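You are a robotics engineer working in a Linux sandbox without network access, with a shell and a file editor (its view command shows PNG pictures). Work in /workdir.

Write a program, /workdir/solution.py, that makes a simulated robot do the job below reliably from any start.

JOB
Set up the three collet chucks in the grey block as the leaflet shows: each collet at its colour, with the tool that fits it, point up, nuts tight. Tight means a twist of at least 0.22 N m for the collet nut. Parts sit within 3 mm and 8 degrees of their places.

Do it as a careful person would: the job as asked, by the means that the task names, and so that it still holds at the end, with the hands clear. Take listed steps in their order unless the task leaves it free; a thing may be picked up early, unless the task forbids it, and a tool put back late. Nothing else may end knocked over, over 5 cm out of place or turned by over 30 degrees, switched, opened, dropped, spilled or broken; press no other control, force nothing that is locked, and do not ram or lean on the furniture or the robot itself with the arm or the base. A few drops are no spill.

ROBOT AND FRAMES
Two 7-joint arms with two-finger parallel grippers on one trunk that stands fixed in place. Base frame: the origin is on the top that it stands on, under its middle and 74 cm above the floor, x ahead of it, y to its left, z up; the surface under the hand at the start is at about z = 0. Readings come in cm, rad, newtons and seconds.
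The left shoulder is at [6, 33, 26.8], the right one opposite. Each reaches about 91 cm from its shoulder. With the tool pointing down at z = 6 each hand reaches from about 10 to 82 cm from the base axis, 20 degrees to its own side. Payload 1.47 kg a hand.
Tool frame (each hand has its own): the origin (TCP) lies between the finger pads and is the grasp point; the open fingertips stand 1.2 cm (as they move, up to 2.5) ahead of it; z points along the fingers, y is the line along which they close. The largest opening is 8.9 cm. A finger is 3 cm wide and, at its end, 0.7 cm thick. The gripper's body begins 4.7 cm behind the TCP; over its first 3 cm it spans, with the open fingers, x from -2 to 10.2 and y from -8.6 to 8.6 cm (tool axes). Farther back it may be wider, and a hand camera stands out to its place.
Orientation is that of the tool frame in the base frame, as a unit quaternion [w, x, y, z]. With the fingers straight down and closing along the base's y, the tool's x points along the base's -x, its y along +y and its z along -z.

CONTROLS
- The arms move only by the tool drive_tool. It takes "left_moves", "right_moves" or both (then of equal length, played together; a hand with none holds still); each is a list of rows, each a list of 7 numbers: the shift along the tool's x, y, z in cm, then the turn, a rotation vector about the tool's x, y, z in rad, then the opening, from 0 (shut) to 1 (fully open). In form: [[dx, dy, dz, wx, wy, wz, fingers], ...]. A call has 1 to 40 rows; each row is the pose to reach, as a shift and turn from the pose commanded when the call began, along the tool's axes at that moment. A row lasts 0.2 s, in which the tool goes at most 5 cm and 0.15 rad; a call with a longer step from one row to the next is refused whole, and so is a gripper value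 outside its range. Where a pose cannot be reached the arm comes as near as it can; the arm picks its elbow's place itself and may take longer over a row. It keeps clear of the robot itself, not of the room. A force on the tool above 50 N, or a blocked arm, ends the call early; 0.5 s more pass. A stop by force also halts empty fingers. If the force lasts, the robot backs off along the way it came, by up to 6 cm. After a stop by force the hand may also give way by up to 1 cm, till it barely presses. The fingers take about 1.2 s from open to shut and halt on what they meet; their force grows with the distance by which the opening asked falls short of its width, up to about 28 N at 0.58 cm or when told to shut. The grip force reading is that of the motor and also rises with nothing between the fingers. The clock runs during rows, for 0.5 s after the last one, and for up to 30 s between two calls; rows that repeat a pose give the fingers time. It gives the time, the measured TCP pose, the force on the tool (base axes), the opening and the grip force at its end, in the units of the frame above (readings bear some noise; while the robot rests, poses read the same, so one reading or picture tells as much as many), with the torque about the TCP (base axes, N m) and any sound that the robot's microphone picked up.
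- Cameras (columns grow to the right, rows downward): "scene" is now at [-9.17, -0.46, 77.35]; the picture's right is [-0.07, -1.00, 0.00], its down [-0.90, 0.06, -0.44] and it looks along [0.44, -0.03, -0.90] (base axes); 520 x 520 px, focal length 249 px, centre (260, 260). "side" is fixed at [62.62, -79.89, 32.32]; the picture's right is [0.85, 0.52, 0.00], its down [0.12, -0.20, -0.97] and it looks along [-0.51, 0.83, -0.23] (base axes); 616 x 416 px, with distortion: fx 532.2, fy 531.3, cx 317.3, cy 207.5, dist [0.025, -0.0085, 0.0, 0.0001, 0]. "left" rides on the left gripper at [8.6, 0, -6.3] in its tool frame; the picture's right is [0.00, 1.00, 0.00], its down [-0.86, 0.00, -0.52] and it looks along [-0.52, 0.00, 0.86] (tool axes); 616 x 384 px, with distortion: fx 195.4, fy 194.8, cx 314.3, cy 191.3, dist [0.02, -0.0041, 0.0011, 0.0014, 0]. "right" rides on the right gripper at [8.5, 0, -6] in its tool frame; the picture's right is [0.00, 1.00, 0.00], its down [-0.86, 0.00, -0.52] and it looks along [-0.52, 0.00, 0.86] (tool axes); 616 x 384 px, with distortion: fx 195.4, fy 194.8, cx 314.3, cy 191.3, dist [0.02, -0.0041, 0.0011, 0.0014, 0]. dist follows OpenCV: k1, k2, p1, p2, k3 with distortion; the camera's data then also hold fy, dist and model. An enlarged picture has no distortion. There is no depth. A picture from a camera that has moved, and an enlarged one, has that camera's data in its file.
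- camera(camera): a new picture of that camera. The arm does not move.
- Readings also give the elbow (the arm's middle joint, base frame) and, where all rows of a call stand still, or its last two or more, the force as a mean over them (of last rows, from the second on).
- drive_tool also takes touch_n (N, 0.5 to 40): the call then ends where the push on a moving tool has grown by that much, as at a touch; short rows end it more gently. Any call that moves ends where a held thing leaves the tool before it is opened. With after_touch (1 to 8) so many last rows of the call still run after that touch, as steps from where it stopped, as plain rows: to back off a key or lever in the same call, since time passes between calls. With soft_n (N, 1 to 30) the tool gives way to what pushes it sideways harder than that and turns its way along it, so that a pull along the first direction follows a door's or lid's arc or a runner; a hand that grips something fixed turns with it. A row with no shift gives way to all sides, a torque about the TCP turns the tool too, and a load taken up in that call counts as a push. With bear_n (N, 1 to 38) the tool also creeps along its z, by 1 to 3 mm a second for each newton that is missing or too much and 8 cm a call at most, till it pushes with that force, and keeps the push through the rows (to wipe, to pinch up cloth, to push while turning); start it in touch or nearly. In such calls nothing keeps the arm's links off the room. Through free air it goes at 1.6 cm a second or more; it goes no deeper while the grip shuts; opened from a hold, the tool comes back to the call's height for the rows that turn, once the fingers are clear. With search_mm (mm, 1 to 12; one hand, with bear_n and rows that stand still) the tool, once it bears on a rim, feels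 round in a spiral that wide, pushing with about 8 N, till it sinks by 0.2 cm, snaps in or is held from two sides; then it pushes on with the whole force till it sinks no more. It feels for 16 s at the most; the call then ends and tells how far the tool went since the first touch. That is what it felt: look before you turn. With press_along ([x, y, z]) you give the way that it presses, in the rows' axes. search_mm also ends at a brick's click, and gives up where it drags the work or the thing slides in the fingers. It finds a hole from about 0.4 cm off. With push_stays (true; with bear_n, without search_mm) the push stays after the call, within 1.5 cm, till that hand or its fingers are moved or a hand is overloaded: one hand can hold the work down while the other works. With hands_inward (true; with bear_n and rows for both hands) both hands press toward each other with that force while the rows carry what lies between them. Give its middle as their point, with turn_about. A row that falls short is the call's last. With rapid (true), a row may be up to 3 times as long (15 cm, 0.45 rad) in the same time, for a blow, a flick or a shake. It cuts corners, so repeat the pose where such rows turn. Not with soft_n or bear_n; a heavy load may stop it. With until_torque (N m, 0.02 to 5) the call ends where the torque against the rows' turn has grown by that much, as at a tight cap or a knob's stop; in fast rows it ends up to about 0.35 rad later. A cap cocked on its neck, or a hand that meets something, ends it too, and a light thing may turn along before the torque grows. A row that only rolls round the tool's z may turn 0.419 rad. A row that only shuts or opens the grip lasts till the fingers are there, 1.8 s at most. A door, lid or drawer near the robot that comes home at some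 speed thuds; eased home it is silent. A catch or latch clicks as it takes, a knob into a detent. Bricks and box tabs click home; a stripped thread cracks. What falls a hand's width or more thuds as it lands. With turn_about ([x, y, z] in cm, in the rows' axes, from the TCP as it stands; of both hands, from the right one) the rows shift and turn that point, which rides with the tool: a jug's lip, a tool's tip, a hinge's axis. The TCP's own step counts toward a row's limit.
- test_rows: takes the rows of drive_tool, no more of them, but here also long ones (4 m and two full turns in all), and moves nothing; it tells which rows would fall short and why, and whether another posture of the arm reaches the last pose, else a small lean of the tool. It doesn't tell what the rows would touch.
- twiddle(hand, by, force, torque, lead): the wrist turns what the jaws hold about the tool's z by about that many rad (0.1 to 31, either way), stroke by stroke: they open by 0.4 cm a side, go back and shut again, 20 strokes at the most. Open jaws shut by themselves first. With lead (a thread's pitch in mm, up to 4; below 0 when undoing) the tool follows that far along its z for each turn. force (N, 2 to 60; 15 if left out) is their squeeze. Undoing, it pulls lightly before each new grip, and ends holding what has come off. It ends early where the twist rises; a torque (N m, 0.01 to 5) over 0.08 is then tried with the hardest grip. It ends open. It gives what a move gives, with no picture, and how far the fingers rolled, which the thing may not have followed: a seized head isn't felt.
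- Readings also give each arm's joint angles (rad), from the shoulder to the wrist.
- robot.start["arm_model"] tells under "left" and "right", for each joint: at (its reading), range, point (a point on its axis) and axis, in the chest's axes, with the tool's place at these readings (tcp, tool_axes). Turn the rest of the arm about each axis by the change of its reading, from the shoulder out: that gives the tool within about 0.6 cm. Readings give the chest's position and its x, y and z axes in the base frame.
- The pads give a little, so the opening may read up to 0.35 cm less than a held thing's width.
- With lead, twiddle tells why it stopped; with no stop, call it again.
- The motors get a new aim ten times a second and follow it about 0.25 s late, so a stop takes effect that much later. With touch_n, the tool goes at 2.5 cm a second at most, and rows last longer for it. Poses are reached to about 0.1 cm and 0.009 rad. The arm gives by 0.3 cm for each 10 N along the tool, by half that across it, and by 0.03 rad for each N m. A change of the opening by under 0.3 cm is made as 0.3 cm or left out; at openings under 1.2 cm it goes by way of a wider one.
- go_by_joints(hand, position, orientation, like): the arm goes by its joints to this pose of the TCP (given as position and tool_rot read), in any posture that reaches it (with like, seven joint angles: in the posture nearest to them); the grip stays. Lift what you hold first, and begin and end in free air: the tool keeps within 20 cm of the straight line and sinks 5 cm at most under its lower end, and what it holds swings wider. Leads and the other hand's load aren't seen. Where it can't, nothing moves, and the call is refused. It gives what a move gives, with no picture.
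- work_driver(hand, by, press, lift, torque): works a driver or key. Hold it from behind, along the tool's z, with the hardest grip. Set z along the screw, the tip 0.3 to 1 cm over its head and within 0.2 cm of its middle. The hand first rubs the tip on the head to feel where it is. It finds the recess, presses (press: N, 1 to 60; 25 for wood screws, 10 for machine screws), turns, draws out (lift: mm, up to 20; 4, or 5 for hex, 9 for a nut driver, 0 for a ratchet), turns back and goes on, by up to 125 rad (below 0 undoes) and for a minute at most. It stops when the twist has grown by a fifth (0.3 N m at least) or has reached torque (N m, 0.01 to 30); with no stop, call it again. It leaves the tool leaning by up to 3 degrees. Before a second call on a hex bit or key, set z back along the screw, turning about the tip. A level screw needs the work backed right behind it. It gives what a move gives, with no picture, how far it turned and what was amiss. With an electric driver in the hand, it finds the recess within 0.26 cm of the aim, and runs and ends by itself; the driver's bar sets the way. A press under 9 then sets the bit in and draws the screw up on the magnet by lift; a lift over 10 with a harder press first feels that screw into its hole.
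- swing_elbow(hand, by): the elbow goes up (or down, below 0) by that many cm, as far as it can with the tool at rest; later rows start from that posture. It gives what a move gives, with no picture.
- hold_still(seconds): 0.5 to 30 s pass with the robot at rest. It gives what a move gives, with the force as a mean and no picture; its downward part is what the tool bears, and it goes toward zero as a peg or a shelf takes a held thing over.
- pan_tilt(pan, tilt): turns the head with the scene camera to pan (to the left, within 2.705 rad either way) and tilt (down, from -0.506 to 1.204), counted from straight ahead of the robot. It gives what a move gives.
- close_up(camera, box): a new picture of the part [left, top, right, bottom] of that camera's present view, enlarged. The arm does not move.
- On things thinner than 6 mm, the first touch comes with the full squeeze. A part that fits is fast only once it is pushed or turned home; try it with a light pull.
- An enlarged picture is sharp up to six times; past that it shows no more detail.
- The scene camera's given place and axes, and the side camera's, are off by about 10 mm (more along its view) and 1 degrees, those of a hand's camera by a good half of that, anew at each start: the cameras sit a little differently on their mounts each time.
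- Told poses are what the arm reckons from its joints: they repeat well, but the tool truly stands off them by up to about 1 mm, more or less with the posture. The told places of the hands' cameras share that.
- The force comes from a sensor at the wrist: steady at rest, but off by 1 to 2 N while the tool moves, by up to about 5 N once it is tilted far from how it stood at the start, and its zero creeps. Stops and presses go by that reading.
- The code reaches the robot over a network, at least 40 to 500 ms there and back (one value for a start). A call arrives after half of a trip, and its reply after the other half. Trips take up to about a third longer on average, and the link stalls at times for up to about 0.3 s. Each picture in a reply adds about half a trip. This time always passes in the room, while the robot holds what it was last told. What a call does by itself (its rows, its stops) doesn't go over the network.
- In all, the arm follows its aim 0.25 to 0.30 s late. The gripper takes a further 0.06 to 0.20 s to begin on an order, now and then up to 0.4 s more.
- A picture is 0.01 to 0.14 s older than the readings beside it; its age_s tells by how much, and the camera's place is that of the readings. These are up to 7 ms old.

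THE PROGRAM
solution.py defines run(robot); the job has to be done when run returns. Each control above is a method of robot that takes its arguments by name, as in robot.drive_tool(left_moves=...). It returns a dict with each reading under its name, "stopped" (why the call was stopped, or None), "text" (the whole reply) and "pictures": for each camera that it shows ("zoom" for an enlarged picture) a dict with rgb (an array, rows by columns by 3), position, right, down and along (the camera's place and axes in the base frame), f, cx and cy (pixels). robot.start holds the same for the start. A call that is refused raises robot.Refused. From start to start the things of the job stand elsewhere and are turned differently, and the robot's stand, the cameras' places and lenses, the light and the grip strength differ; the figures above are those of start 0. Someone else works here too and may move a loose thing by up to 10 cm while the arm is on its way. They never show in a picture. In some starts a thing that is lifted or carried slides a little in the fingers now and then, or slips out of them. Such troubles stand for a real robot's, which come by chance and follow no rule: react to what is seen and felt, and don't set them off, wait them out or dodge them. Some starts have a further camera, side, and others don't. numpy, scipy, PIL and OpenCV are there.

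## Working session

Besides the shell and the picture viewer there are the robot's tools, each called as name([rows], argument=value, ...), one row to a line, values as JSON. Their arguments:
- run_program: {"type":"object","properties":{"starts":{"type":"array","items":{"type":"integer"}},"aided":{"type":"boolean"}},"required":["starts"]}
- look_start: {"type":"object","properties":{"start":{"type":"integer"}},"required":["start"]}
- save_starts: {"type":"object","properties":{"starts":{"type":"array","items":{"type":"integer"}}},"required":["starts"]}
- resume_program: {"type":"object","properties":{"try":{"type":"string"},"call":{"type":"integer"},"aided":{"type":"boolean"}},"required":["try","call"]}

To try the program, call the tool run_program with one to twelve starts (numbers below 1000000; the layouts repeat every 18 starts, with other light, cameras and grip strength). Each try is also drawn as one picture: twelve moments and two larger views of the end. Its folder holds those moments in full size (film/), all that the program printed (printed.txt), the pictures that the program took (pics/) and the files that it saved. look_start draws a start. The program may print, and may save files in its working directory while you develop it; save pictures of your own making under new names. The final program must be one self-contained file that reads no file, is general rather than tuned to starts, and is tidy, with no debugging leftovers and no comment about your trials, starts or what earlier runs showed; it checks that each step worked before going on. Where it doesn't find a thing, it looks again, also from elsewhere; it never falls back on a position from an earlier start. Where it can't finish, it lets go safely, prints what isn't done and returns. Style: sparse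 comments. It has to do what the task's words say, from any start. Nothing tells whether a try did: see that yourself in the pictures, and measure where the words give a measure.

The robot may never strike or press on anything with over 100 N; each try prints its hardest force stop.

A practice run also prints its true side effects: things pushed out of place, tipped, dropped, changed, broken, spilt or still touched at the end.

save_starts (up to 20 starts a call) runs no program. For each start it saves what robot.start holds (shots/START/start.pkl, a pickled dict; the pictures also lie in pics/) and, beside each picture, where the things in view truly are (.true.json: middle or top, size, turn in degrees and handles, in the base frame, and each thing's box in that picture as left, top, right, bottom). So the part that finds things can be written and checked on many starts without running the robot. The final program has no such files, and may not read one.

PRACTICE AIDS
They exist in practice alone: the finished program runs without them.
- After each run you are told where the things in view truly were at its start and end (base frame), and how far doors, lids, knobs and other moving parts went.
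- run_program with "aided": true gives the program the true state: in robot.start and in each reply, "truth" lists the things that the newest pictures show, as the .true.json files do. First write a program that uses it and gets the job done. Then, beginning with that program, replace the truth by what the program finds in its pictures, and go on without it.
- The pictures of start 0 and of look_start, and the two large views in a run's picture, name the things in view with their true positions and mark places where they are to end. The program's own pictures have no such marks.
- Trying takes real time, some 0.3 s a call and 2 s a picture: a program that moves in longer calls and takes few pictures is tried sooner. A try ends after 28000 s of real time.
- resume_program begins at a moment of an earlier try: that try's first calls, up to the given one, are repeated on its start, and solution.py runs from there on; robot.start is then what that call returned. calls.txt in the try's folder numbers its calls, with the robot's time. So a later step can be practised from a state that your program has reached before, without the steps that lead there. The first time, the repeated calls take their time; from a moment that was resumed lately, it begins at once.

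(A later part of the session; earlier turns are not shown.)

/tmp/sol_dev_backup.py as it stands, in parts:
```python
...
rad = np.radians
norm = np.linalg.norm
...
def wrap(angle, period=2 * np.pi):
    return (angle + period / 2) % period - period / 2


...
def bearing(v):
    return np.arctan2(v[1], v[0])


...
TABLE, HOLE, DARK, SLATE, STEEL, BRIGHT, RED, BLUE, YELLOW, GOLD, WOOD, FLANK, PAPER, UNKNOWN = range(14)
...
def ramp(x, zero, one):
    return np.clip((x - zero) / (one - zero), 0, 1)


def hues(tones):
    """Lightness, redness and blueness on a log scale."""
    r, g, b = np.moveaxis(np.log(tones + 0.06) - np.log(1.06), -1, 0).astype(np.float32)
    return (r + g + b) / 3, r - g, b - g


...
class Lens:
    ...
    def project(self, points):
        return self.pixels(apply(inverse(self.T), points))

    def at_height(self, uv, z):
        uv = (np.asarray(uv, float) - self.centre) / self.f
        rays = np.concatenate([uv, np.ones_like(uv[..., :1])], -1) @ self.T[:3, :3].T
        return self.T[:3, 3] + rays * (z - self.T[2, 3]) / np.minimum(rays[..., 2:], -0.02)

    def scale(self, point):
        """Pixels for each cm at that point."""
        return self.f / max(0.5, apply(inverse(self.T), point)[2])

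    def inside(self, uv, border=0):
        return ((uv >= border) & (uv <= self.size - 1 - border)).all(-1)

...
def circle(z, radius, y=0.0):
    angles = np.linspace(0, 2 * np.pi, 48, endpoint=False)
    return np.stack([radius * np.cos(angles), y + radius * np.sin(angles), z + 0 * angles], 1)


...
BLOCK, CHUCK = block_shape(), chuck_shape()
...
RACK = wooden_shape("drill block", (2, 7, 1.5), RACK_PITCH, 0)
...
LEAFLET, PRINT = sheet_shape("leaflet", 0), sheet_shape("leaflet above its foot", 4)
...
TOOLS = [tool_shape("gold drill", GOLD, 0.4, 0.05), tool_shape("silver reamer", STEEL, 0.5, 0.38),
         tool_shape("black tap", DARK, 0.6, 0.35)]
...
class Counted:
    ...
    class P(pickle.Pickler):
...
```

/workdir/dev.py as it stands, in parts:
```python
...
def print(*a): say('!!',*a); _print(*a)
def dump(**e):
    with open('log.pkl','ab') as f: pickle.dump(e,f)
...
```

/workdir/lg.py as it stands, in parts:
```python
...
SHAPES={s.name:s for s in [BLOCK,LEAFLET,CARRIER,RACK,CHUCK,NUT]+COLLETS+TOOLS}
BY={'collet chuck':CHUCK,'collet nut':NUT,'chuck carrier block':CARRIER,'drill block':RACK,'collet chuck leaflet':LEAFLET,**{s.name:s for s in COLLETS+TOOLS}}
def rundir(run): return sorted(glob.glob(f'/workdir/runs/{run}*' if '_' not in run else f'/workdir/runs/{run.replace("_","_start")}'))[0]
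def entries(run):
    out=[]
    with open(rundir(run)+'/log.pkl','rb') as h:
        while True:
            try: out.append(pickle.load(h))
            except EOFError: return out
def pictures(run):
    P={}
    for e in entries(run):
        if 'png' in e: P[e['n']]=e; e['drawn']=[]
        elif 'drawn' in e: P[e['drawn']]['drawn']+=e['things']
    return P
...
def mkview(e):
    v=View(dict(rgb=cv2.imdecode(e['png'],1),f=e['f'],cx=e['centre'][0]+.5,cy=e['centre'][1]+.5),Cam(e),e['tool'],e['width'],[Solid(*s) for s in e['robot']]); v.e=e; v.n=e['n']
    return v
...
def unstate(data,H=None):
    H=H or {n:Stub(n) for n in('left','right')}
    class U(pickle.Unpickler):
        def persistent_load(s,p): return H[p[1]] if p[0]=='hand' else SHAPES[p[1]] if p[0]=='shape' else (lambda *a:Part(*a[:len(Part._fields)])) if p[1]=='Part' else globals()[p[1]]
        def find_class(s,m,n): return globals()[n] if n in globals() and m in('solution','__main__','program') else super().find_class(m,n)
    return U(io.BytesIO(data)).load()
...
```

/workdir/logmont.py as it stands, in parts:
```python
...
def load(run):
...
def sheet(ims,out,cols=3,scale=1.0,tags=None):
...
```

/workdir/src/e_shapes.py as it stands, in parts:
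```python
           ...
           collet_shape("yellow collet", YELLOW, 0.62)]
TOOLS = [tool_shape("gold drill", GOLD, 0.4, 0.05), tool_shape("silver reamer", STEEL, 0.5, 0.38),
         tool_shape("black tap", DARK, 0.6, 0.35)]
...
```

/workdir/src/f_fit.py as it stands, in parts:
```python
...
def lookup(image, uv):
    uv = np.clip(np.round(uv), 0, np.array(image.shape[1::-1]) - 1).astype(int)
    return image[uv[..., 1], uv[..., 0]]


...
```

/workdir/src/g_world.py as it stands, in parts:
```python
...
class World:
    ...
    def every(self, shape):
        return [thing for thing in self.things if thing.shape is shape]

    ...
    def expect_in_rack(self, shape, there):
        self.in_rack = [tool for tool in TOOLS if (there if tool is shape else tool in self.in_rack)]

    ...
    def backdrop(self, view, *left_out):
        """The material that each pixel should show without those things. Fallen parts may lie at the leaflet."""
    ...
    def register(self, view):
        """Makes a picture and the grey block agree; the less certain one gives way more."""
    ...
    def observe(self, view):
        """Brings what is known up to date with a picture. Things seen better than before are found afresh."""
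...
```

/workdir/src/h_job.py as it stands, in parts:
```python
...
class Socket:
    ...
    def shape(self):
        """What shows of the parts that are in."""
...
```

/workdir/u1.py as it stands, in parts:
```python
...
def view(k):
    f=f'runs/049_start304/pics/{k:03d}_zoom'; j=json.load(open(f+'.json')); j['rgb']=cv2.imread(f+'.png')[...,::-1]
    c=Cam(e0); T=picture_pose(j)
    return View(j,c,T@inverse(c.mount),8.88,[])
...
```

View /workdir/v/a.png

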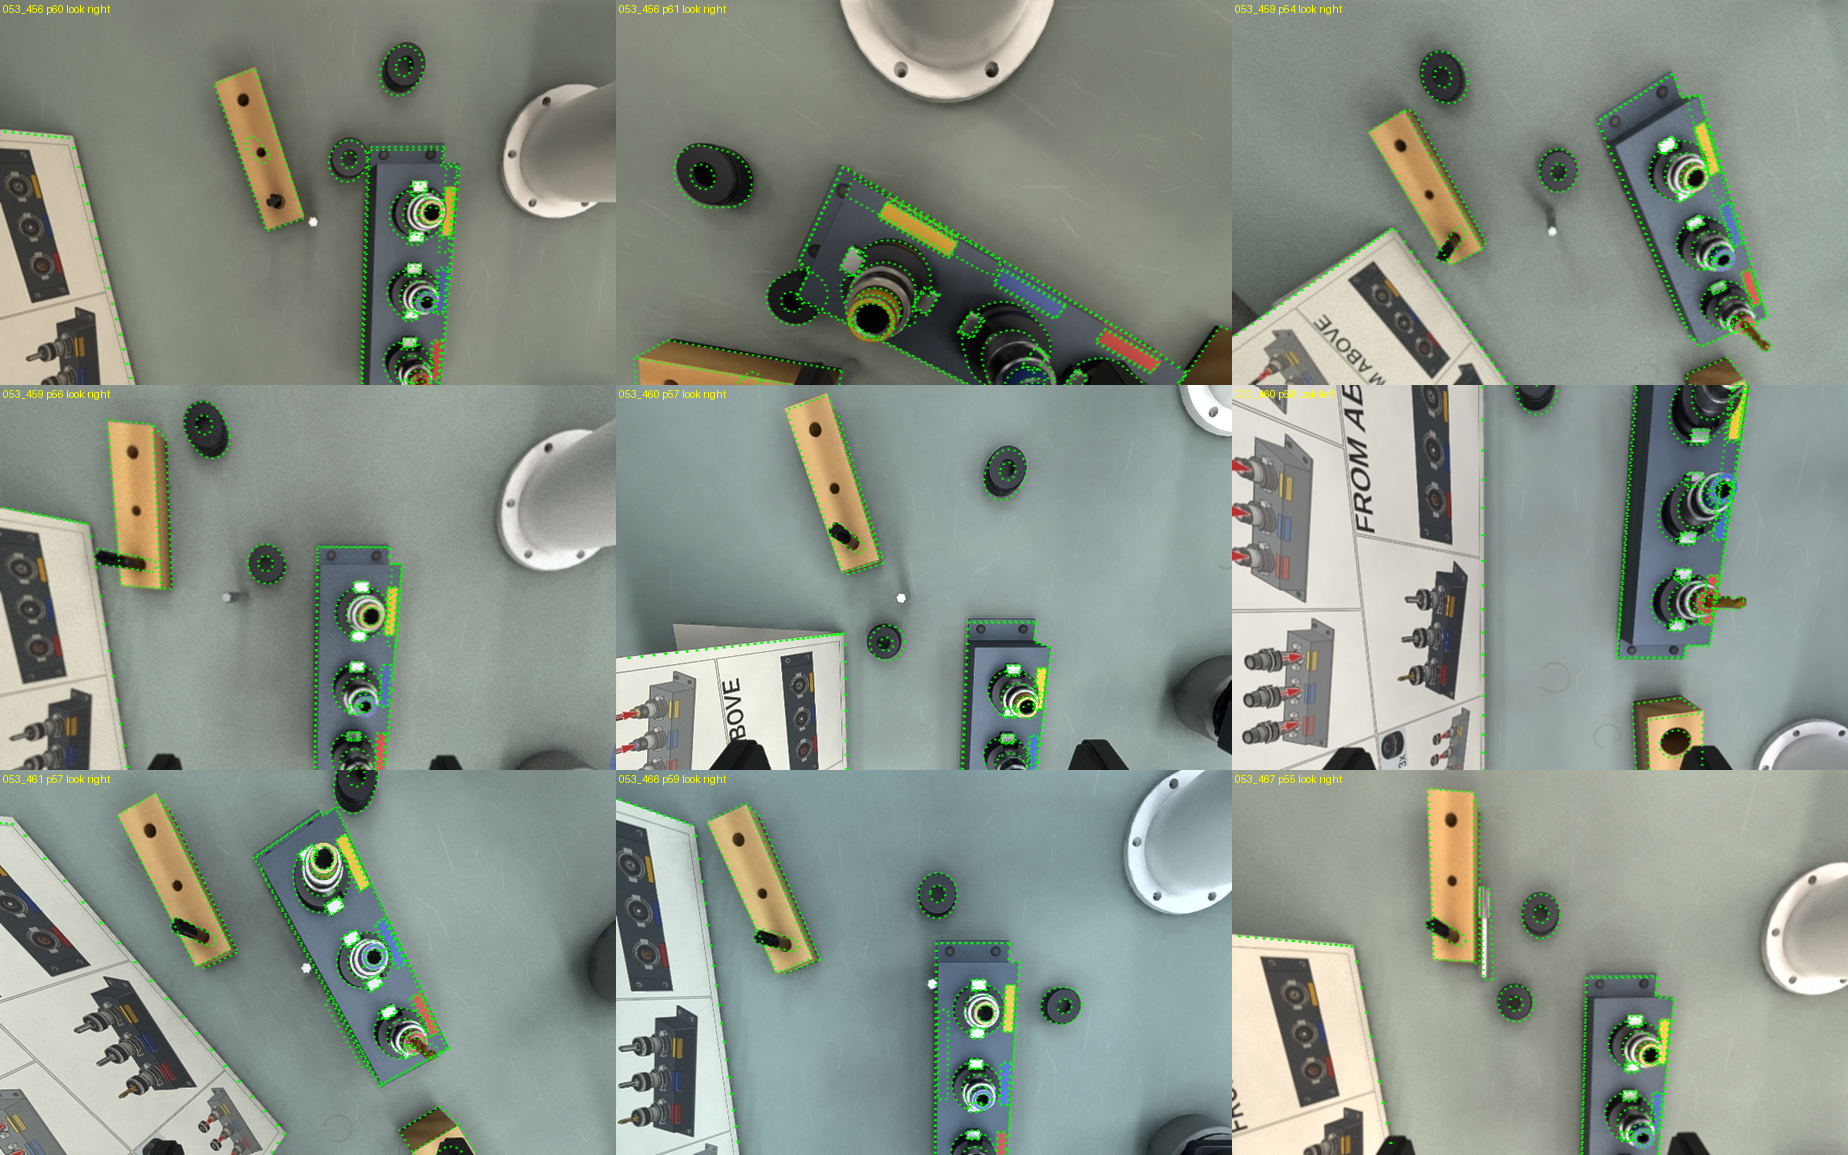

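```bash
cd /workdir && cat > rb0.py <<'EOF'
# collect pictures for the reamer benchmark
from lg import *
import os
out=[]
for d in sorted(glob.glob('/workdir/runs/0[2-5]*_start*')):
    if not os.path.exists(d+'/log.pkl'): continue
    run=os.path.basename(d).replace('_start','_')
    if int(run[:3])<28: continue
    try: P=pictures(run)
    except Exception as ex: print(run,ex); continue
    pos=neg=0
    for n,e in P.items():
        if not e.get('state') or not e.get('truth') or not e['tag'].startswith(('look','pick')): continue
        try: d_=unstate(e['state'])[0]
        except Exception as ex: continue
        W=d_['world']
        if not W.every(BLOCK) or not W.every(RACK): continue
        if e['f']>700 or e['T'][2,3]<20: continue
        t=[t for t in e['truth'] if t['name']=='silver reamer']
        seated=W.due[TOOLS[1]]==0
        loose=bool(t) and not seated and (t[0]['tilt']>45 or abs(t[0]['centre'][2]-4.4)<0.15)
        gone=not t and not seated and TOOLS[1] in getattr(W,'fallen',())
        if loose or gone or (seated and (e['tag'].startswith('look') or neg<1)):
            e=dict(e); e.pop('drawn'); out.append((run,n,'loose' if loose else 'gone' if gone else 'seated',e)); pos+=loose; neg+=not loose
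    if pos: print(run,pos,neg)
pickle.dump(out,open('rb.pkl','wb')); print(len(out),sum(o[2]=='loose' for o in out))
EOF
time python3 rb0.py
```

```text
029_17 8 55
030_0 11 0
030_14 8 0
030_3 12 0
030_8 12 0
053_456 11 2
053_459 23 0
053_460 19 0
053_461 3 3
053_466 3 2
053_467 29 0
990 139
real	0m9.599s
user	0m6.300s
sys	0m3.399s
```

```bash
cd /workdir && cat > rb.py <<'EOF'
# reamer benchmark: python3 rb.py [pos|neg] [step]
from lg import *
import multiprocessing as mp
cv2.setNumThreads(1)
R=TOOLS[1]
def setup(e):
    W=unstate(e['state'])[0]['world']
    for k,v in World().__dict__.items(): W.__dict__.setdefault(k,v)
    W.things=[t for t in W.things if t.shape is not R]; W.due[R]=1; W.expect_in_rack(R,False); W.fallen=set(W.fallen)|{R}; W.doubted=[]
    return W
def one(o):
    run,n,kind,e=o; v=mkview(e); W=setup(e)
    try: W.observe(v)
    except Exception as ex: return run,n,kind,'CRASH '+repr(ex)[:60],None,[]
    t=[t for t in e['truth'] if t['name']=='silver reamer'] if kind=='loose' else []
    vis=bool(t) and v.inside(v.project(np.array(t[0]['centre'])),15) and not lookup(v.blocked,v.project(np.array(t[0]['centre'])))
    f=W.every(R); things=[(x.shape.name if x.shape.name in SHAPES else (x.shape.name,x.shape.key,x.shape.pieces),x.T) for x in f]
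    pose_='up' if t and t[0]['tilt']<45 else 'lie'
    if not f: return run,n,kind,('miss '+pose_ if vis else 'none'),None,things
    ok=t and norm(f[0].middle-t[0]['centre'])<1.5 and f[0].upright==(t[0]['tilt']<45)
    return run,n,kind,('ok '+pose_ if ok else 'FALSE'),(f[0].middle.round(1),f[0].upright,round(f[0].support,2),round(f[0].merit,2)),things
if __name__=='__main__':
    D=pickle.load(open('rb.pkl','rb')); which=sys.argv[1]; step=int(sys.argv[2]) if len(sys.argv)>2 else 1
    D=[o for o in D if (o[2]=='loose')==(which=='pos')][::step]
    with mp.Pool(2) as p: res=p.map(one,D,2)
    pickle.dump(res,open(f'rb_{which}.pkl','wb'))
    from collections import Counter
    print(Counter(r[3] for r in res))
    for k in('FALSE','miss','CRASH'): print(k,' '.join(f'{r[0]}:{r[1]}' for r in res if r[3].startswith(k)))
EOF
export OMP_NUM_THREADS=1 OPENBLAS_NUM_THREADS=1; time python3 rb.py pos; time python3 rb.py neg 8
```

```text
Counter({'FALSE': 64, 'ok lie': 32, 'none': 21, 'miss lie': 11, 'miss up': 6, 'ok up': 5})
FALSE 029_17:68 029_17:69 029_17:70 029_17:71 029_17:72 029_17:73 030_0:43 030_14:36 030_14:37 030_14:39 030_14:40 030_3:41 030_3:48 030_8:36 030_8:37 053_456:60 053_456:61 053_456:62 053_456:63 053_456:64 053_456:71 053_456:72 053_456:73 053_459:54 053_459:55 053_459:56 053_459:57 053_459:58 053_459:59 053_459:65 053_459:66 053_459:68 053_459:69 053_459:70 053_459:71 053_459:72 053_459:73 053_459:74 053_459:75 053_459:76 053_459:77 053_459:78 053_460:58 053_460:59 053_460:62 053_460:63 053_460:66 053_460:72 053_460:73 053_460:76 053_460:78 053_460:79 053_460:83 053_460:84 053_461:57 053_466:59 053_466:60 053_467:60 053_467:62 053_467:64 053_467:69 053_467:82 053_467:86 053_467:87
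miss 030_0:37 030_8:35 053_456:66 053_459:60 053_460:57 053_460:60 053_460:61 053_460:67 053_467:57 053_467:63 053_467:65 053_467:68 053_467:71 053_467:72 053_467:81 053_467:84 053_467:85
CRASH 
Counter({'FALSE': 53, 'none': 53, 'CRASH AttributeError("\'Thing\' object has no attribute \'merit\'")': 1})
FALSE 029_17:83 029_17:101 029_17:109 029_17:119 031_102:58 032_112:92 032_112:140 032_112:182 032_115:110 032_115:118 032_116:63 032_116:88 032_116:104 032_116:112 032_116:120 032_116:136 032_116:144 032_116:160 032_116:168 032_116:184 032_116:208 032_116:216 032_116:224 032_116:232 032_116:256 032_116:264 032_116:272 032_116:280 032_116:296 032_116:304 032_116:312 032_116:320 032_118:60 032_118:68 032_118:87 032_118:97 037_201:43 040_244:47 043_401:84 043_401:110 043_401:135 043_404:51 043_404:85 043_404:121 043_404:180 043_404:208 043_409:89 043_409:113 043_412:57 046_411:57 047_425:56 047_432:99 053_458:63
miss 
CRASH 028_0:44
real	2m16.675s
user	4m27.124s
sys	0m0.617s

real	1m28.713s
user	2m52.428s
sys	0m2.317s
```

```bash
cd /workdir && cat > rb2.py <<'EOF'
from rb import *
D={(o[0],o[1]):o for o in pickle.load(open('rb.pkl','rb'))}
def streak(view):
    light=np.log(cv2.GaussianBlur(view.tones.mean(2),(0,0),0.8)+0.15)
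    img=np.clip((light+2)*80,0,255).astype('u1')
    w=2*int(np.clip(1.8*view.scale(view.at_height(view.size/2,2)),3,60))+1
    return (img.astype('f4')-cv2.medianBlur(img,w))/80
ims=[];tags=[]
for a in sys.argv[1:]:
    r,n=a.split(':'); e=D[r,int(n)][3]; v=mkview(e); W=setup(e); W.register(v); b=W.backdrop(v)
    s=streak(v); im=np.zeros(s.shape+(3,),'u1'); im[...,0]=255*ramp(s,0.03,0.3); im[...,2]=255*ramp(-s,0.03,0.3); im[...,1]=60*~np.isin(b,(TABLE,SLATE,PAPER,WOOD,FLANK))
    t=[t for t in e['truth'] if t['name']=='silver reamer']
    rgb=v.rgb.astype('u1').copy()
    if t: cv2.circle(rgb,tuple(v.project(np.array(t[0]['centre'])).astype(int).tolist()),40,(255,0,255),1)
    ims+=[rgb,im]; tags+=[a,'']
sheet(ims,'/workdir/v/a.png',4,.78,tags)
EOF
python3 rb2.py 030_0:37 030_8:35 053_456:66 053_459:60 053_460:60 053_460:61 053_467:57 053_467:63 029_17:68 030_14:36
```

```text
(no output)
```

View /workdir/v/a.png

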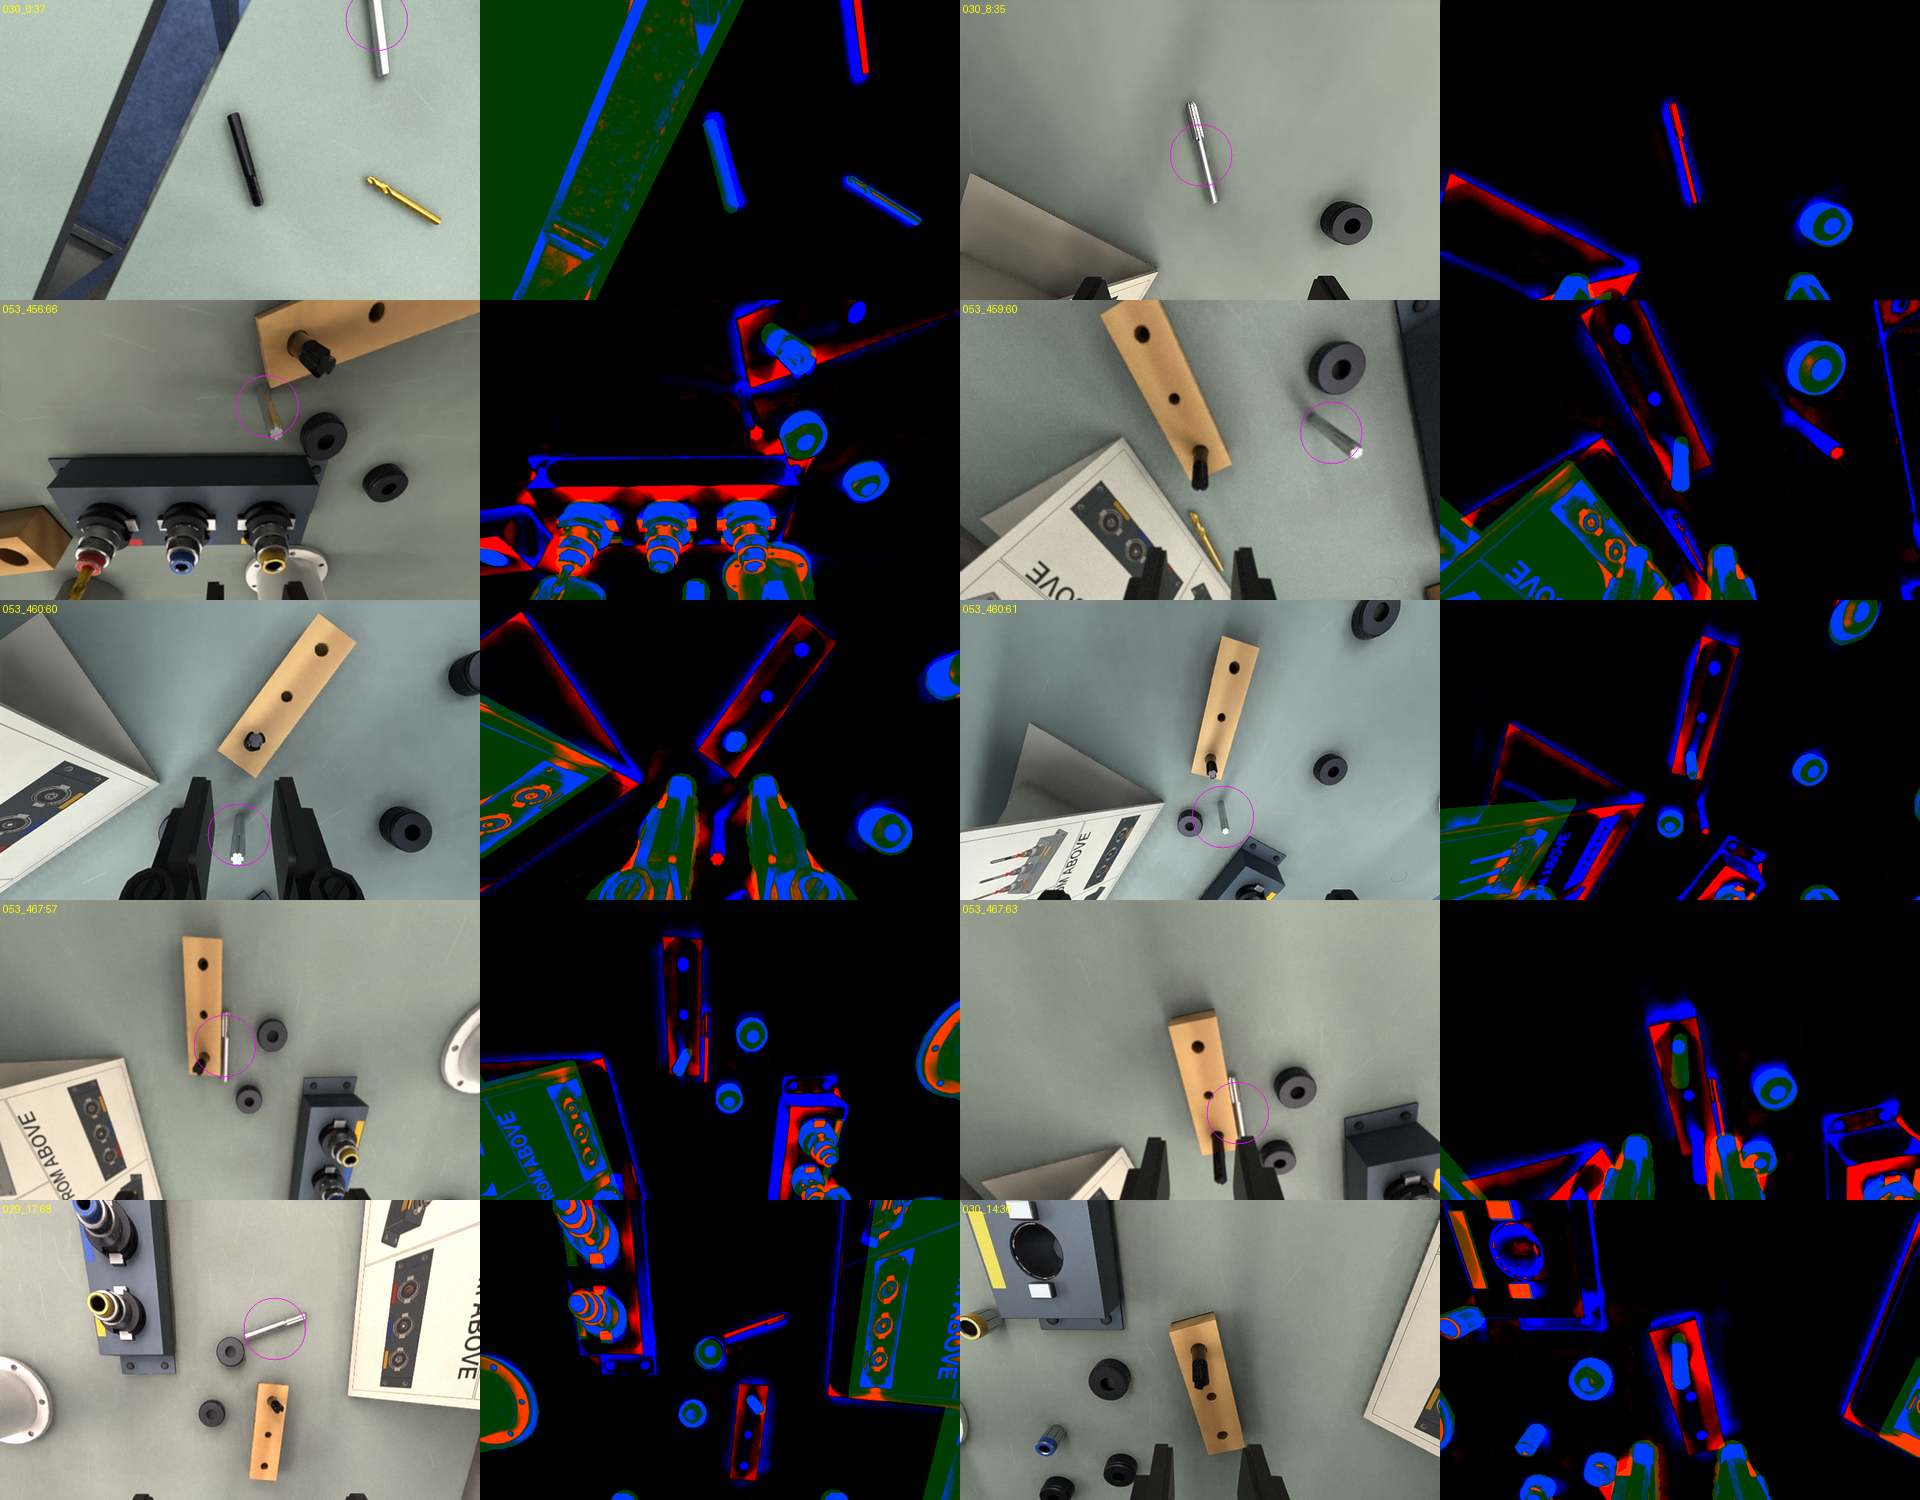

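```bash
cd /workdir && cat > rb3.py <<'EOF'
from rb import *
def glint(view):
    light,a,b=hues(cv2.GaussianBlur(view.tones,(0,0),0.7))
    s=np.clip(view.scale(view.at_height(view.size/2,4)),4,40)
    k=lambda cm:np.ones((2*int(cm*s/2)+1,)*2,'u1')
    closed=cv2.morphologyEx(light,cv2.MORPH_CLOSE,k(0.3))
    base=cv2.morphologyEx(closed,cv2.MORPH_OPEN,k(1.5))
    return closed-base,closed,np.hypot(a,b)
def one(o):
    run,n,kind,e=o; v=mkview(e); W=setup(e)
    try: W.register(v); b=W.backdrop(v)
    except Exception: return []
    th,light,chroma=glint(v)
    m=(th>0.12)&(light>0.08)&(chroma<0.28)&np.isin(b,(TABLE,SLATE,WOOD,FLANK,PAPER))
    t=[t for t in e['truth'] if t['name']=='silver reamer'] if kind=='loose' else []
    out=[]; c,lab=cv2.connectedComponents(m.astype('u1'))
    up=bool(t) and t[0]['tilt']<45
    for k in range(1,c):
        uv=np.argwhere(lab==k)[:,::-1]
        if len(uv)<6: continue
        r={}
        for z in(0.8,8.8):
            p=v.at_height(uv,z)[:,:2].astype('f4'); (x,y),wl,ang=cv2.minAreaRect(p); px=1/v.scale(np.array([x,y,z]))
            r[z]=np.array([x,y,min(wl)+px,max(wl)+px,len(uv)*px*px])
        true=bool(t) and (norm(r[8.8][:2]-t[0]['centre'][:2])<1.2 if up else norm(r[0.8][:2]-t[0]['centre'][:2])<4.4)
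        out.append((run,n,true,up,r,th[lab==k].mean(),light[lab==k].mean(),np.bincount(b[lab==k]).argmax()))
    if t:
        P=np.array(t[0]['centre'])+Z*4.4*up; vis=v.inside(v.project(P),10) and not lookup(v.blocked,v.project(P))
        if vis and not any(o[2] for o in out): out.append((run,n,'miss',up,None,float(lookup(th,v.project(P))),float(lookup(light,v.project(P))),int(lookup(b,v.project(P)))))
    return out
if __name__=='__main__':
    D=pickle.load(open('rb.pkl','rb')); D=[o for o in D if o[2]=='loose']+[o for o in D if o[2]!='loose'][::6]
    with mp.Pool(2) as p: res=sum(p.map(one,D,4),[])
    pickle.dump(res,open('rb3.pkl','wb')); print(len(D),len(res))
    print('UP'); [print(r[0],r[1],r[4][8.8][2:],'%.2f %.2f'%r[5:7],r[7]) for r in res if r[2]==True and r[3]]
    print('MISS'); [print(r[0],r[1],r[3],'%.2f %.2f'%r[5:7],r[7]) for r in res if r[2]=='miss']
    L=[r for r in res if r[2]==True and not r[3] and r[4][.8][3]>2]; print('LIE',len(L),np.percentile([r[4][.8][2:] for r in L],[0,10,50,90,100],axis=0),np.percentile([r[5:7] for r in L],[0,10,50,90,100],axis=0))
    F=[r for r in res if r[2]==False]
    print('false long',[(r[0],r[1],r[7]) for r in F if 4<r[4][.8][3]<10 and r[4][.8][2]<1.4])
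    print('false round',len([(r[0],r[1],r[7]) for r in F if .55<r[4][8.8][2] and r[4][8.8][3]<1.3]))
EOF
export OMP_NUM_THREADS=1 OPENBLAS_NUM_THREADS=1; time python3 rb3.py
```

```text
281 1044
UP
053_456 60 [0.81 0.87 0.55] 0.65 0.44 0
053_456 63 [0.67 0.73 0.37] 0.43 0.18 0
053_456 66 [0.66 0.7  0.32] 0.48 0.14 0
053_456 67 [0.78 0.78 0.38] 0.93 0.48 3
053_459 54 [0.78 0.9  0.55] 0.40 0.34 0
053_459 56 [0.59 0.66 0.31] 0.23 0.20 0
053_459 60 [0.78 0.82 0.45] 0.38 0.52 0
053_459 65 [0.78 0.87 0.45] 0.40 0.45 0
053_459 68 [0.82 0.86 0.57] 0.35 0.33 0
053_459 69 [0.11 0.18 0.02] 0.34 0.12 0
053_459 76 [0.25 0.38 0.07] 0.29 0.17 0
053_460 57 [0.74 0.77 0.46] 0.59 0.38 0
053_460 60 [0.76 0.81 0.43] 0.48 0.49 0
053_460 61 [0.83 0.84 0.46] 0.35 0.40 0
053_460 67 [0.78 0.84 0.39] 0.35 0.52 0
053_460 72 [0.66 0.75 0.32] 0.24 0.31 0
053_461 57 [0.8  0.83 0.52] 0.77 0.37 0
053_461 58 [0.69 0.77 0.4 ] 1.07 0.34 3
053_461 59 [0.73 0.73 0.36] 1.01 0.42 3
053_466 59 [0.78 0.84 0.51] 1.11 0.40 0
053_466 60 [0.7  0.74 0.33] 0.95 0.27 0
053_466 62 [0.77 0.85 0.4 ] 0.85 0.39 3
MISS
053_456 64 True 0.09 -0.63 2
053_456 71 True 0.49 0.01 0
053_456 72 True 0.57 -0.09 10
053_459 55 True 0.00 -0.33 0
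053_459 64 True 1.21 0.43 1
053_459 66 True 0.00 -0.57 11
053_459 72 True 0.11 -0.13 0
053_459 74 True 0.00 -0.42 0
053_459 77 True 0.00 -0.17 0
053_460 59 True 0.04 -0.41 2
LIE 50 [[0.43 2.26 0.41]
 [0.51 5.44 1.85]
 [0.74 8.55 3.65]
 [0.87 8.76 4.84]
 [1.28 8.87 6.05]] [[0.19 0.14]
 [0.33 0.23]
 [0.47 0.29]
 [0.61 0.37]
 [0.67 0.43]]
false long [('053_459', 64, np.int64(0)), ('053_459', 64, np.int64(0)), ('053_459', 66, np.int64(12)), ('053_459', 66, np.int64(0)), ('053_459', 73, np.int64(12)), ('053_460', 66, np.int64(0)), ('053_460', 67, np.int64(0)), ('053_466', 62, np.int64(0)), ('028_0', 44, np.int64(0)), ('043_404', 51, np.int64(12)), ('043_404', 215, np.int64(12)), ('046_414', 51, np.int64(0)), ('047_426', 49, np.int64(0)), ('048_442', 53, np.int64(0))]
false round 90
real	0m16.874s
user	0m29.481s
sys	0m2.604s
```

```bash
cd /workdir && cat > rb4.py <<'EOF'
from rb import *
D={(o[0],o[1]):o for o in pickle.load(open('rb.pkl','rb'))}
res=pickle.load(open('rb3.pkl','rb')); F=[r for r in res if r[2]==False]
items=[(r,0.8) for r in F if 4<r[4][.8][3]<10 and r[4][.8][2]<1.4]+[(r,8.8) for r in F if .55<r[4][8.8][2] and r[4][8.8][3]<1.1 and r[4][8.8][4]>.27][:46]
ims=[];tags=[]
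for r,z in items:
    v=mkview(D[r[0],r[1]][3]); u=v.project(np.array([*r[4][z][:2],z])).astype(int); im=np.pad(v.rgb.astype('u1'),((90,90),(90,90),(0,0)))[u[1]:u[1]+180,u[0]:u[0]+180].copy(); cv2.circle(im,(90,90),16,(255,0,255),1)
    ims.append(im); tags.append(f'{r[0]}:{r[1]} {z} b{r[7]}')
print(len(items)); sheet(ims,'/workdir/v/a.png',10,1,tags)
EOF
python3 rb4.py
```

```text
57
```

View /workdir/v/a.png

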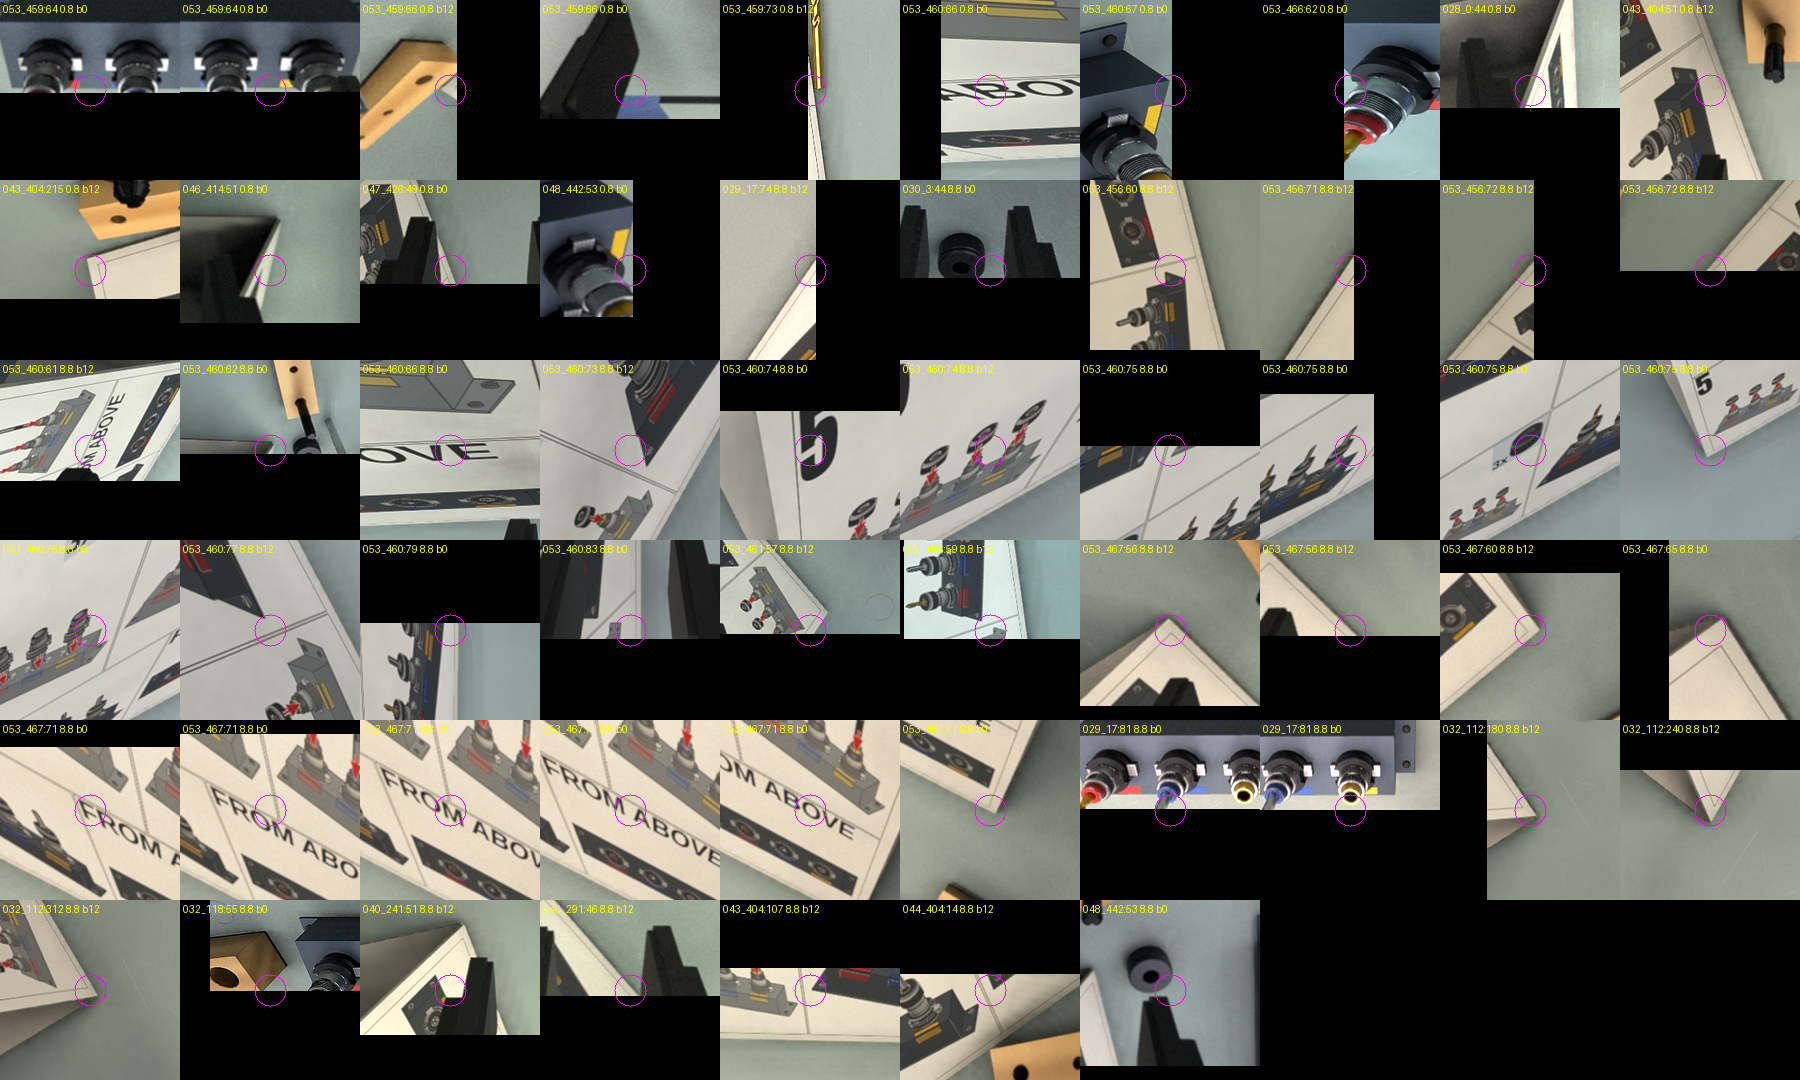

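```bash
cd /workdir && cat > lf.py <<'EOF'
from lg import *
for d in sorted(glob.glob(f'/workdir/runs/{sys.argv[1]}_start*')):
    run=d.split('/')[-1].replace('_start','_'); P=pictures(run); last=None; tr=None; s=''
    for n,e in P.items():
        t=[t for t in e.get('truth') or [] if 'leaflet' in t['name']]
        if t: tr=t[0]
        L=unstate(e['state'])[0]['world'].every(LEAFLET)
        if L and tr:
            T=L[0].T; dd=(T[:3,3]-tr['centre'])[:2]; da=np.degrees(wrap(bearing(T[:3,0])-rad(tr['yaw']+90)))
            cur=f'({dd[0]:.1f},{dd[1]:.1f},{da:.0f})'
        else: cur='-'
        if cur!=last: s+=f' p{n-1}:{cur}'
        last=cur
    print(run,s)
EOF
python3 lf.py 053; cat u4.py
```

```text
053_455  p-1:- p10:(0.3,-0.6,2) p25:(-2.6,-0.5,6) p26:(0.2,-0.2,1) p28:(0.1,-0.2,1) p34:(0.3,-0.2,1) p40:(0.4,0.2,1) p57:(0.5,-0.0,0) p63:(0.1,-0.2,-1) p65:(0.1,0.1,1) p66:(0.3,0.1,0) p67:(15.6,-13.4,-0) p76:(10.3,-13.0,0)
053_456  p-1:- p4:(-0.1,0.1,0) p15:(1.7,1.5,0) p23:(-6.1,2.4,-13) p28:(0.3,0.3,-0) p30:(0.1,-0.1,0) p54:(0.4,-0.0,-0) p58:(0.3,0.1,-1) p60:(0.4,-0.2,-0) p71:(0.8,-0.2,-0) p72:(0.6,-0.2,-0) p74:(-0.1,0.3,-1)
053_457  p-1:- p5:(1.3,-1.5,0) p56:(0.1,-0.5,0) p57:(0.2,0.1,0) p59:(0.8,0.3,0) p62:(0.8,-0.6,0) p63:(1.0,0.5,1) p65:(0.3,0.5,0) p66:(0.6,-0.4,1) p68:(0.4,-0.4,1) p70:(0.3,-0.4,0) p78:(0.2,-0.3,0) p92:(0.3,-0.3,0) p93:(0.2,0.3,1) p100:(0.1,0.3,0) p101:(-1.2,0.1,-4) p104:(-0.2,0.0,1) p105:(0.0,0.0,-0) p113:(0.7,-0.4,-1) p121:(5.9,3.1,-5) p130:(0.2,3.1,0) p137:(0.3,-0.1,-0) p138:(0.4,0.4,-0) p142:(0.6,0.4,-0) p145:(0.5,0.3,-0) p147:(0.3,0.3,-1) p148:(0.6,0.5,-1) p150:(0.3,0.2,-1) p151:(0.4,-0.0,-0) p155:(1.0,-0.4,-3) p156:(0.2,0.3,-0) p168:(0.3,0.1,-0) p169:(0.5,-0.2,-0) p173:(0.9,-0.9,-4) p183:(0.6,-9.8,-0) p185:(0.6,-11.1,-0) p188:(0.8,-11.1,-1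) p189:(0.9,-10.9,-1) p191:(0.8,-10.9,-0) p205:(0.6,-11.1,-1) p213:(0.8,-10.9,-0) p215:(1.0,-10.9,-0) p217:(0.6,-9.6,-0)
053_458  p-1:- p5:(1.3,-0.9,0) p26:(0.2,-0.9,0) p32:(0.5,-0.2,-0) p45:(0.4,0.4,0) p52:(0.3,0.0,0) p53:(5.6,-1.2,2) p55:(0.3,-1.2,0) p59:(0.0,-0.0,0) p63:(-0.0,-0.0,0) p81:(0.6,-0.1,0) p82:(0.1,-0.1,0) p83:(0.1,0.1,0)
053_459  p-1:- p6:(1.3,-0.7,0) p48:(0.9,-0.5,-3) p52:(0.7,-0.8,-4) p54:(0.2,-0.1,0) p56:(0.3,-0.1,0) p60:(0.3,-0.1,-1) p65:(0.4,-0.0,0) p67:(0.2,-0.0,0) p73:(0.4,0.1,0)
053_460  p-1:- p4:(-0.1,-0.0,0) p18:(0.2,0.2,0) p26:(0.4,0.2,0) p57:(0.2,-0.1,-0) p58:(0.1,-0.1,0) p60:(8.4,2.1,-5) p61:(5.2,2.6,-3) p63:(3.5,-0.5,-1) p64:(10.6,-1.2,-0) p65:(10.4,-0.7,-1) p66:(4.4,-0.2,-0) p71:(0.2,0.0,0) p72:(3.9,-0.0,0) p73:(14.3,3.6,48) p76:(2.2,1.1,1) p77:(2.1,1.1,1) p79:(4.5,0.8,-1) p83:(4.3,0.8,-1) p84:(4.0,0.8,-1)
053_461  p-1:- p4:(0.1,-0.0,-0) p41:(0.2,-0.0,-0) p55:(0.4,-0.1,-0) p57:(0.4,0.1,-0) p63:(0.3,0.4,-0) p81:(0.6,-0.4,-0) p85:(0.4,0.1,-0)
053_462  p-1:- p5:(0.5,-0.6,3) p20:(-2.7,-0.4,10) p27:(0.1,0.1,0) p48:(0.1,0.0,0) p50:(0.2,0.0,1) p51:(0.2,-0.1,0) p53:(0.4,0.1,0) p61:(4.2,-3.3,3) p64:(9.2,-3.1,1) p73:(7.5,-0.7,0) p78:(6.8,-2.2,1) p79:(2.9,-1.8,3) p89:(3.6,-1.0,1) p94:(6.3,-3.1,1) p100:(5.2,-0.7,1) p105:(10.2,1.2,-1) p109:(10.2,1.2,1)
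053_463  p-1:- p5:(0.3,0.4,-2) p23:(0.1,-0.1,-0) p33:(0.7,-0.7,-0) p37:(0.1,-0.7,-0) p39:(0.0,-0.6,-0) p40:(0.3,0.2,-0) p41:(0.2,0.2,-0) p42:(0.3,-0.0,0) p47:(0.6,-0.1,-0) p55:(8.2,-6.6,-0) p65:(8.3,-5.7,-0)
053_465  p-1:- p5:(1.2,1.1,0) p28:(0.0,0.1,0) p55:(0.3,-0.0,1) p56:(0.2,-0.0,0) p57:(0.2,-0.2,0) p58:(0.2,0.0,-0) p59:(5.4,2.3,-1) p71:(7.5,1.2,0) p77:(1.8,-0.4,2) p78:(0.7,-0.6,1) p85:(0.3,0.2,0) p90:(4.9,-2.7,1)
053_466  p-1:- p5:(0.5,-1.7,4) p47:(0.4,-1.9,-0) p57:(0.3,-0.3,-2) p59:(0.2,-0.1,-0) p60:(0.4,-0.4,-0) p66:(0.0,0.1,-0) p84:(0.4,-0.1,-1) p85:(0.5,1.9,-0)
053_467  p-1:- p5:(0.5,-0.0,2) p28:(0.2,-0.0,-1) p29:(-0.0,0.1,-0) p49:(0.5,-0.3,-2) p55:(0.3,0.0,-0) p57:(0.3,0.2,-1) p60:(0.2,0.3,-1) p61:(1.1,-0.3,-0) p62:(5.7,2.8,-0) p64:(11.0,3.6,-1) p68:(10.5,3.5,-1) p69:(10.5,2.8,-2) p70:(10.6,2.7,-1) p71:(4.3,0.3,1) p73:(0.1,0.0,1) p75:(0.2,-0.1,1) p76:(0.4,0.1,1) p77:(0.1,-0.1,1) p78:(0.3,-0.1,1) p79:(-0.0,-0.0,1) p80:(1.1,-0.2,-2) p81:(0.3,0.1,0) p85:(4.2,-2.2,1)
from u1 import *
ks=[int(f.split('/')[-1][:3]) for f in sorted(glob.glob('runs/049_start304/pics/*_zoom.json'))]
for k in (172,183,225,258,293,310,328,372,386,397,449,470,494,500):
    v=view(k); W=World(); W.things=[Thing(t.shape,t.T,t.error) for t in W0.things if t.shape in(BLOCK,LEAFLET,RACK,CARRIER)]
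    for s in W.due: W.due[s]=1 if s in (BLOCK,LEAFLET,CHUCK,RACK,CARRIER) else 0
    W.fallen={CHUCK}; W.in_rack=[]
    L=W.every(LEAFLET)[0]; foot=apply(L.T,np.linspace(*LEAFLET.corners[:2],20)); sh=v.inside(v.project(foot)).mean()
    W.observe(v)
    print(k,sh,[(t.shape.name,t.middle.round(1).tolist(),round(np.degrees(bearing(t.T[:,0 if t.shape is LEAFLET else 2]))),round(t.support,2)) for t in W.things if t.shape in(LEAFLET,CHUCK)])
```

```bash
cd /workdir && cat > lf2.py <<'EOF'
from lg import *
import os
from collections import Counter
n=0
for d in sorted(glob.glob(f'/workdir/runs/0[3-5]*_start*')):
    if not os.path.exists(d+'/log.pkl'): continue
    run=d.split('/')[-1].replace('_start','_'); P=pictures(run); n+=1
    for name in('leaflet','carrier block','drill block'):
        c=[(k,t['centre'],t['yaw']) for k,e in P.items() for t in e.get('truth') or [] if name in t['name']]
        if c:
            dd=[norm(np.array(x[1])-c[0][1]) for x in c]
            if max(dd)>0.5: k=int(np.argmax(np.array(dd)>0.5)); print(run,name,c[0],'->',c[k],c[-1])
print(n)
EOF
python3 lf2.py; cat u1.py
```

```text
032_113 leaflet (0, [59.7, 9.9, 13.3], -90.0) -> (18, [65.1, 9.0, 13.3], -97.0) (68, [65.1, 9.0, 13.3], -97.0)
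053_455 leaflet (0, [59.7, 9.9, 13.3], -90.0) -> (26, [62.6, 9.8, 13.3], -94.0) (104, [62.7, 9.8, 13.3], -94.0)
053_456 leaflet (0, [55.5, -12.3, 13.3], -97.0) -> (24, [63.3, -13.2, 13.3], -84.0) (99, [63.3, -13.2, 13.3], -84.0)
053_457 leaflet (0, [58.0, -7.7, 13.3], -92.0) -> (102, [59.3, -7.5, 13.3], -88.0) (219, [59.3, -7.5, 13.3], -88.0)
053_460 leaflet (0, [55.7, 12.8, 13.3], -93.0) -> (66, [56.5, 12.9, 13.3], -91.0) (85, [57.1, 12.9, 13.3], -91.0)
053_462 leaflet (0, [63.8, -17.8, 13.3], -93.0) -> (21, [67.0, -18.0, 13.3], -100.0) (135, [67.0, -18.0, 13.3], -100.0)
053_467 leaflet (0, [64.6, -11.1, 13.3], -88.0) -> (69, [65.1, -11.0, 13.3], -88.0) (87, [65.0, -10.2, 13.3], -88.0)
120
from lg import *
import json
E=[e for e in entries('050_304') if 'png' in e]
W0=unstate([e for e in entries('050_304') if 'checkpoint' in e][0]['state'])[0]['world']
for t in W0.things: print(t.shape.name,t.T[:3,3],np.degrees(bearing(t.T[:,0])).round(),round(t.error,2))
e0=E[8]
def view(k):
    f=f'runs/049_start304/pics/{k:03d}_zoom'; j=json.load(open(f+'.json')); j['rgb']=cv2.imread(f+'.png')[...,::-1]
    c=Cam(e0); T=picture_pose(j)
    return View(j,c,T@inverse(c.mount),8.88,[])
if __name__=='__main__':
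  for k in (172,225,258,293,310,372,449,470,494):
    v=view(k); W=World(); W.things=[Thing(t.shape,t.T,t.error) for t in W0.things if t.shape in(BLOCK,LEAFLET)]
    for s in W.due: W.due[s]=1 if s in (BLOCK,LEAFLET,CHUCK) else 0
    W.fallen={CHUCK}
    ev=Evidence(v,W.backdrop(v)); P=np.array([58.5,5.2,2.2]); uv=v.project(P)
    spots=ev.spots(NUT,13,.07); near=[s for s in spots if norm(s-uv)<4*v.scale(P)]
    print(k,'spots',len(spots),'near',len(near))
    for s in near[:1]:
        for odds,poses in stances(CHUCK,v,s,0):
            m=ev.match(CHUCK,poses,3); t=Thing(CHUCK,m.T); sup=W.refine(t,v,.6)
            print('   ',np.round(m[2:],2),'sup %.2f'%sup,t.middle,W.has_room(t))
```

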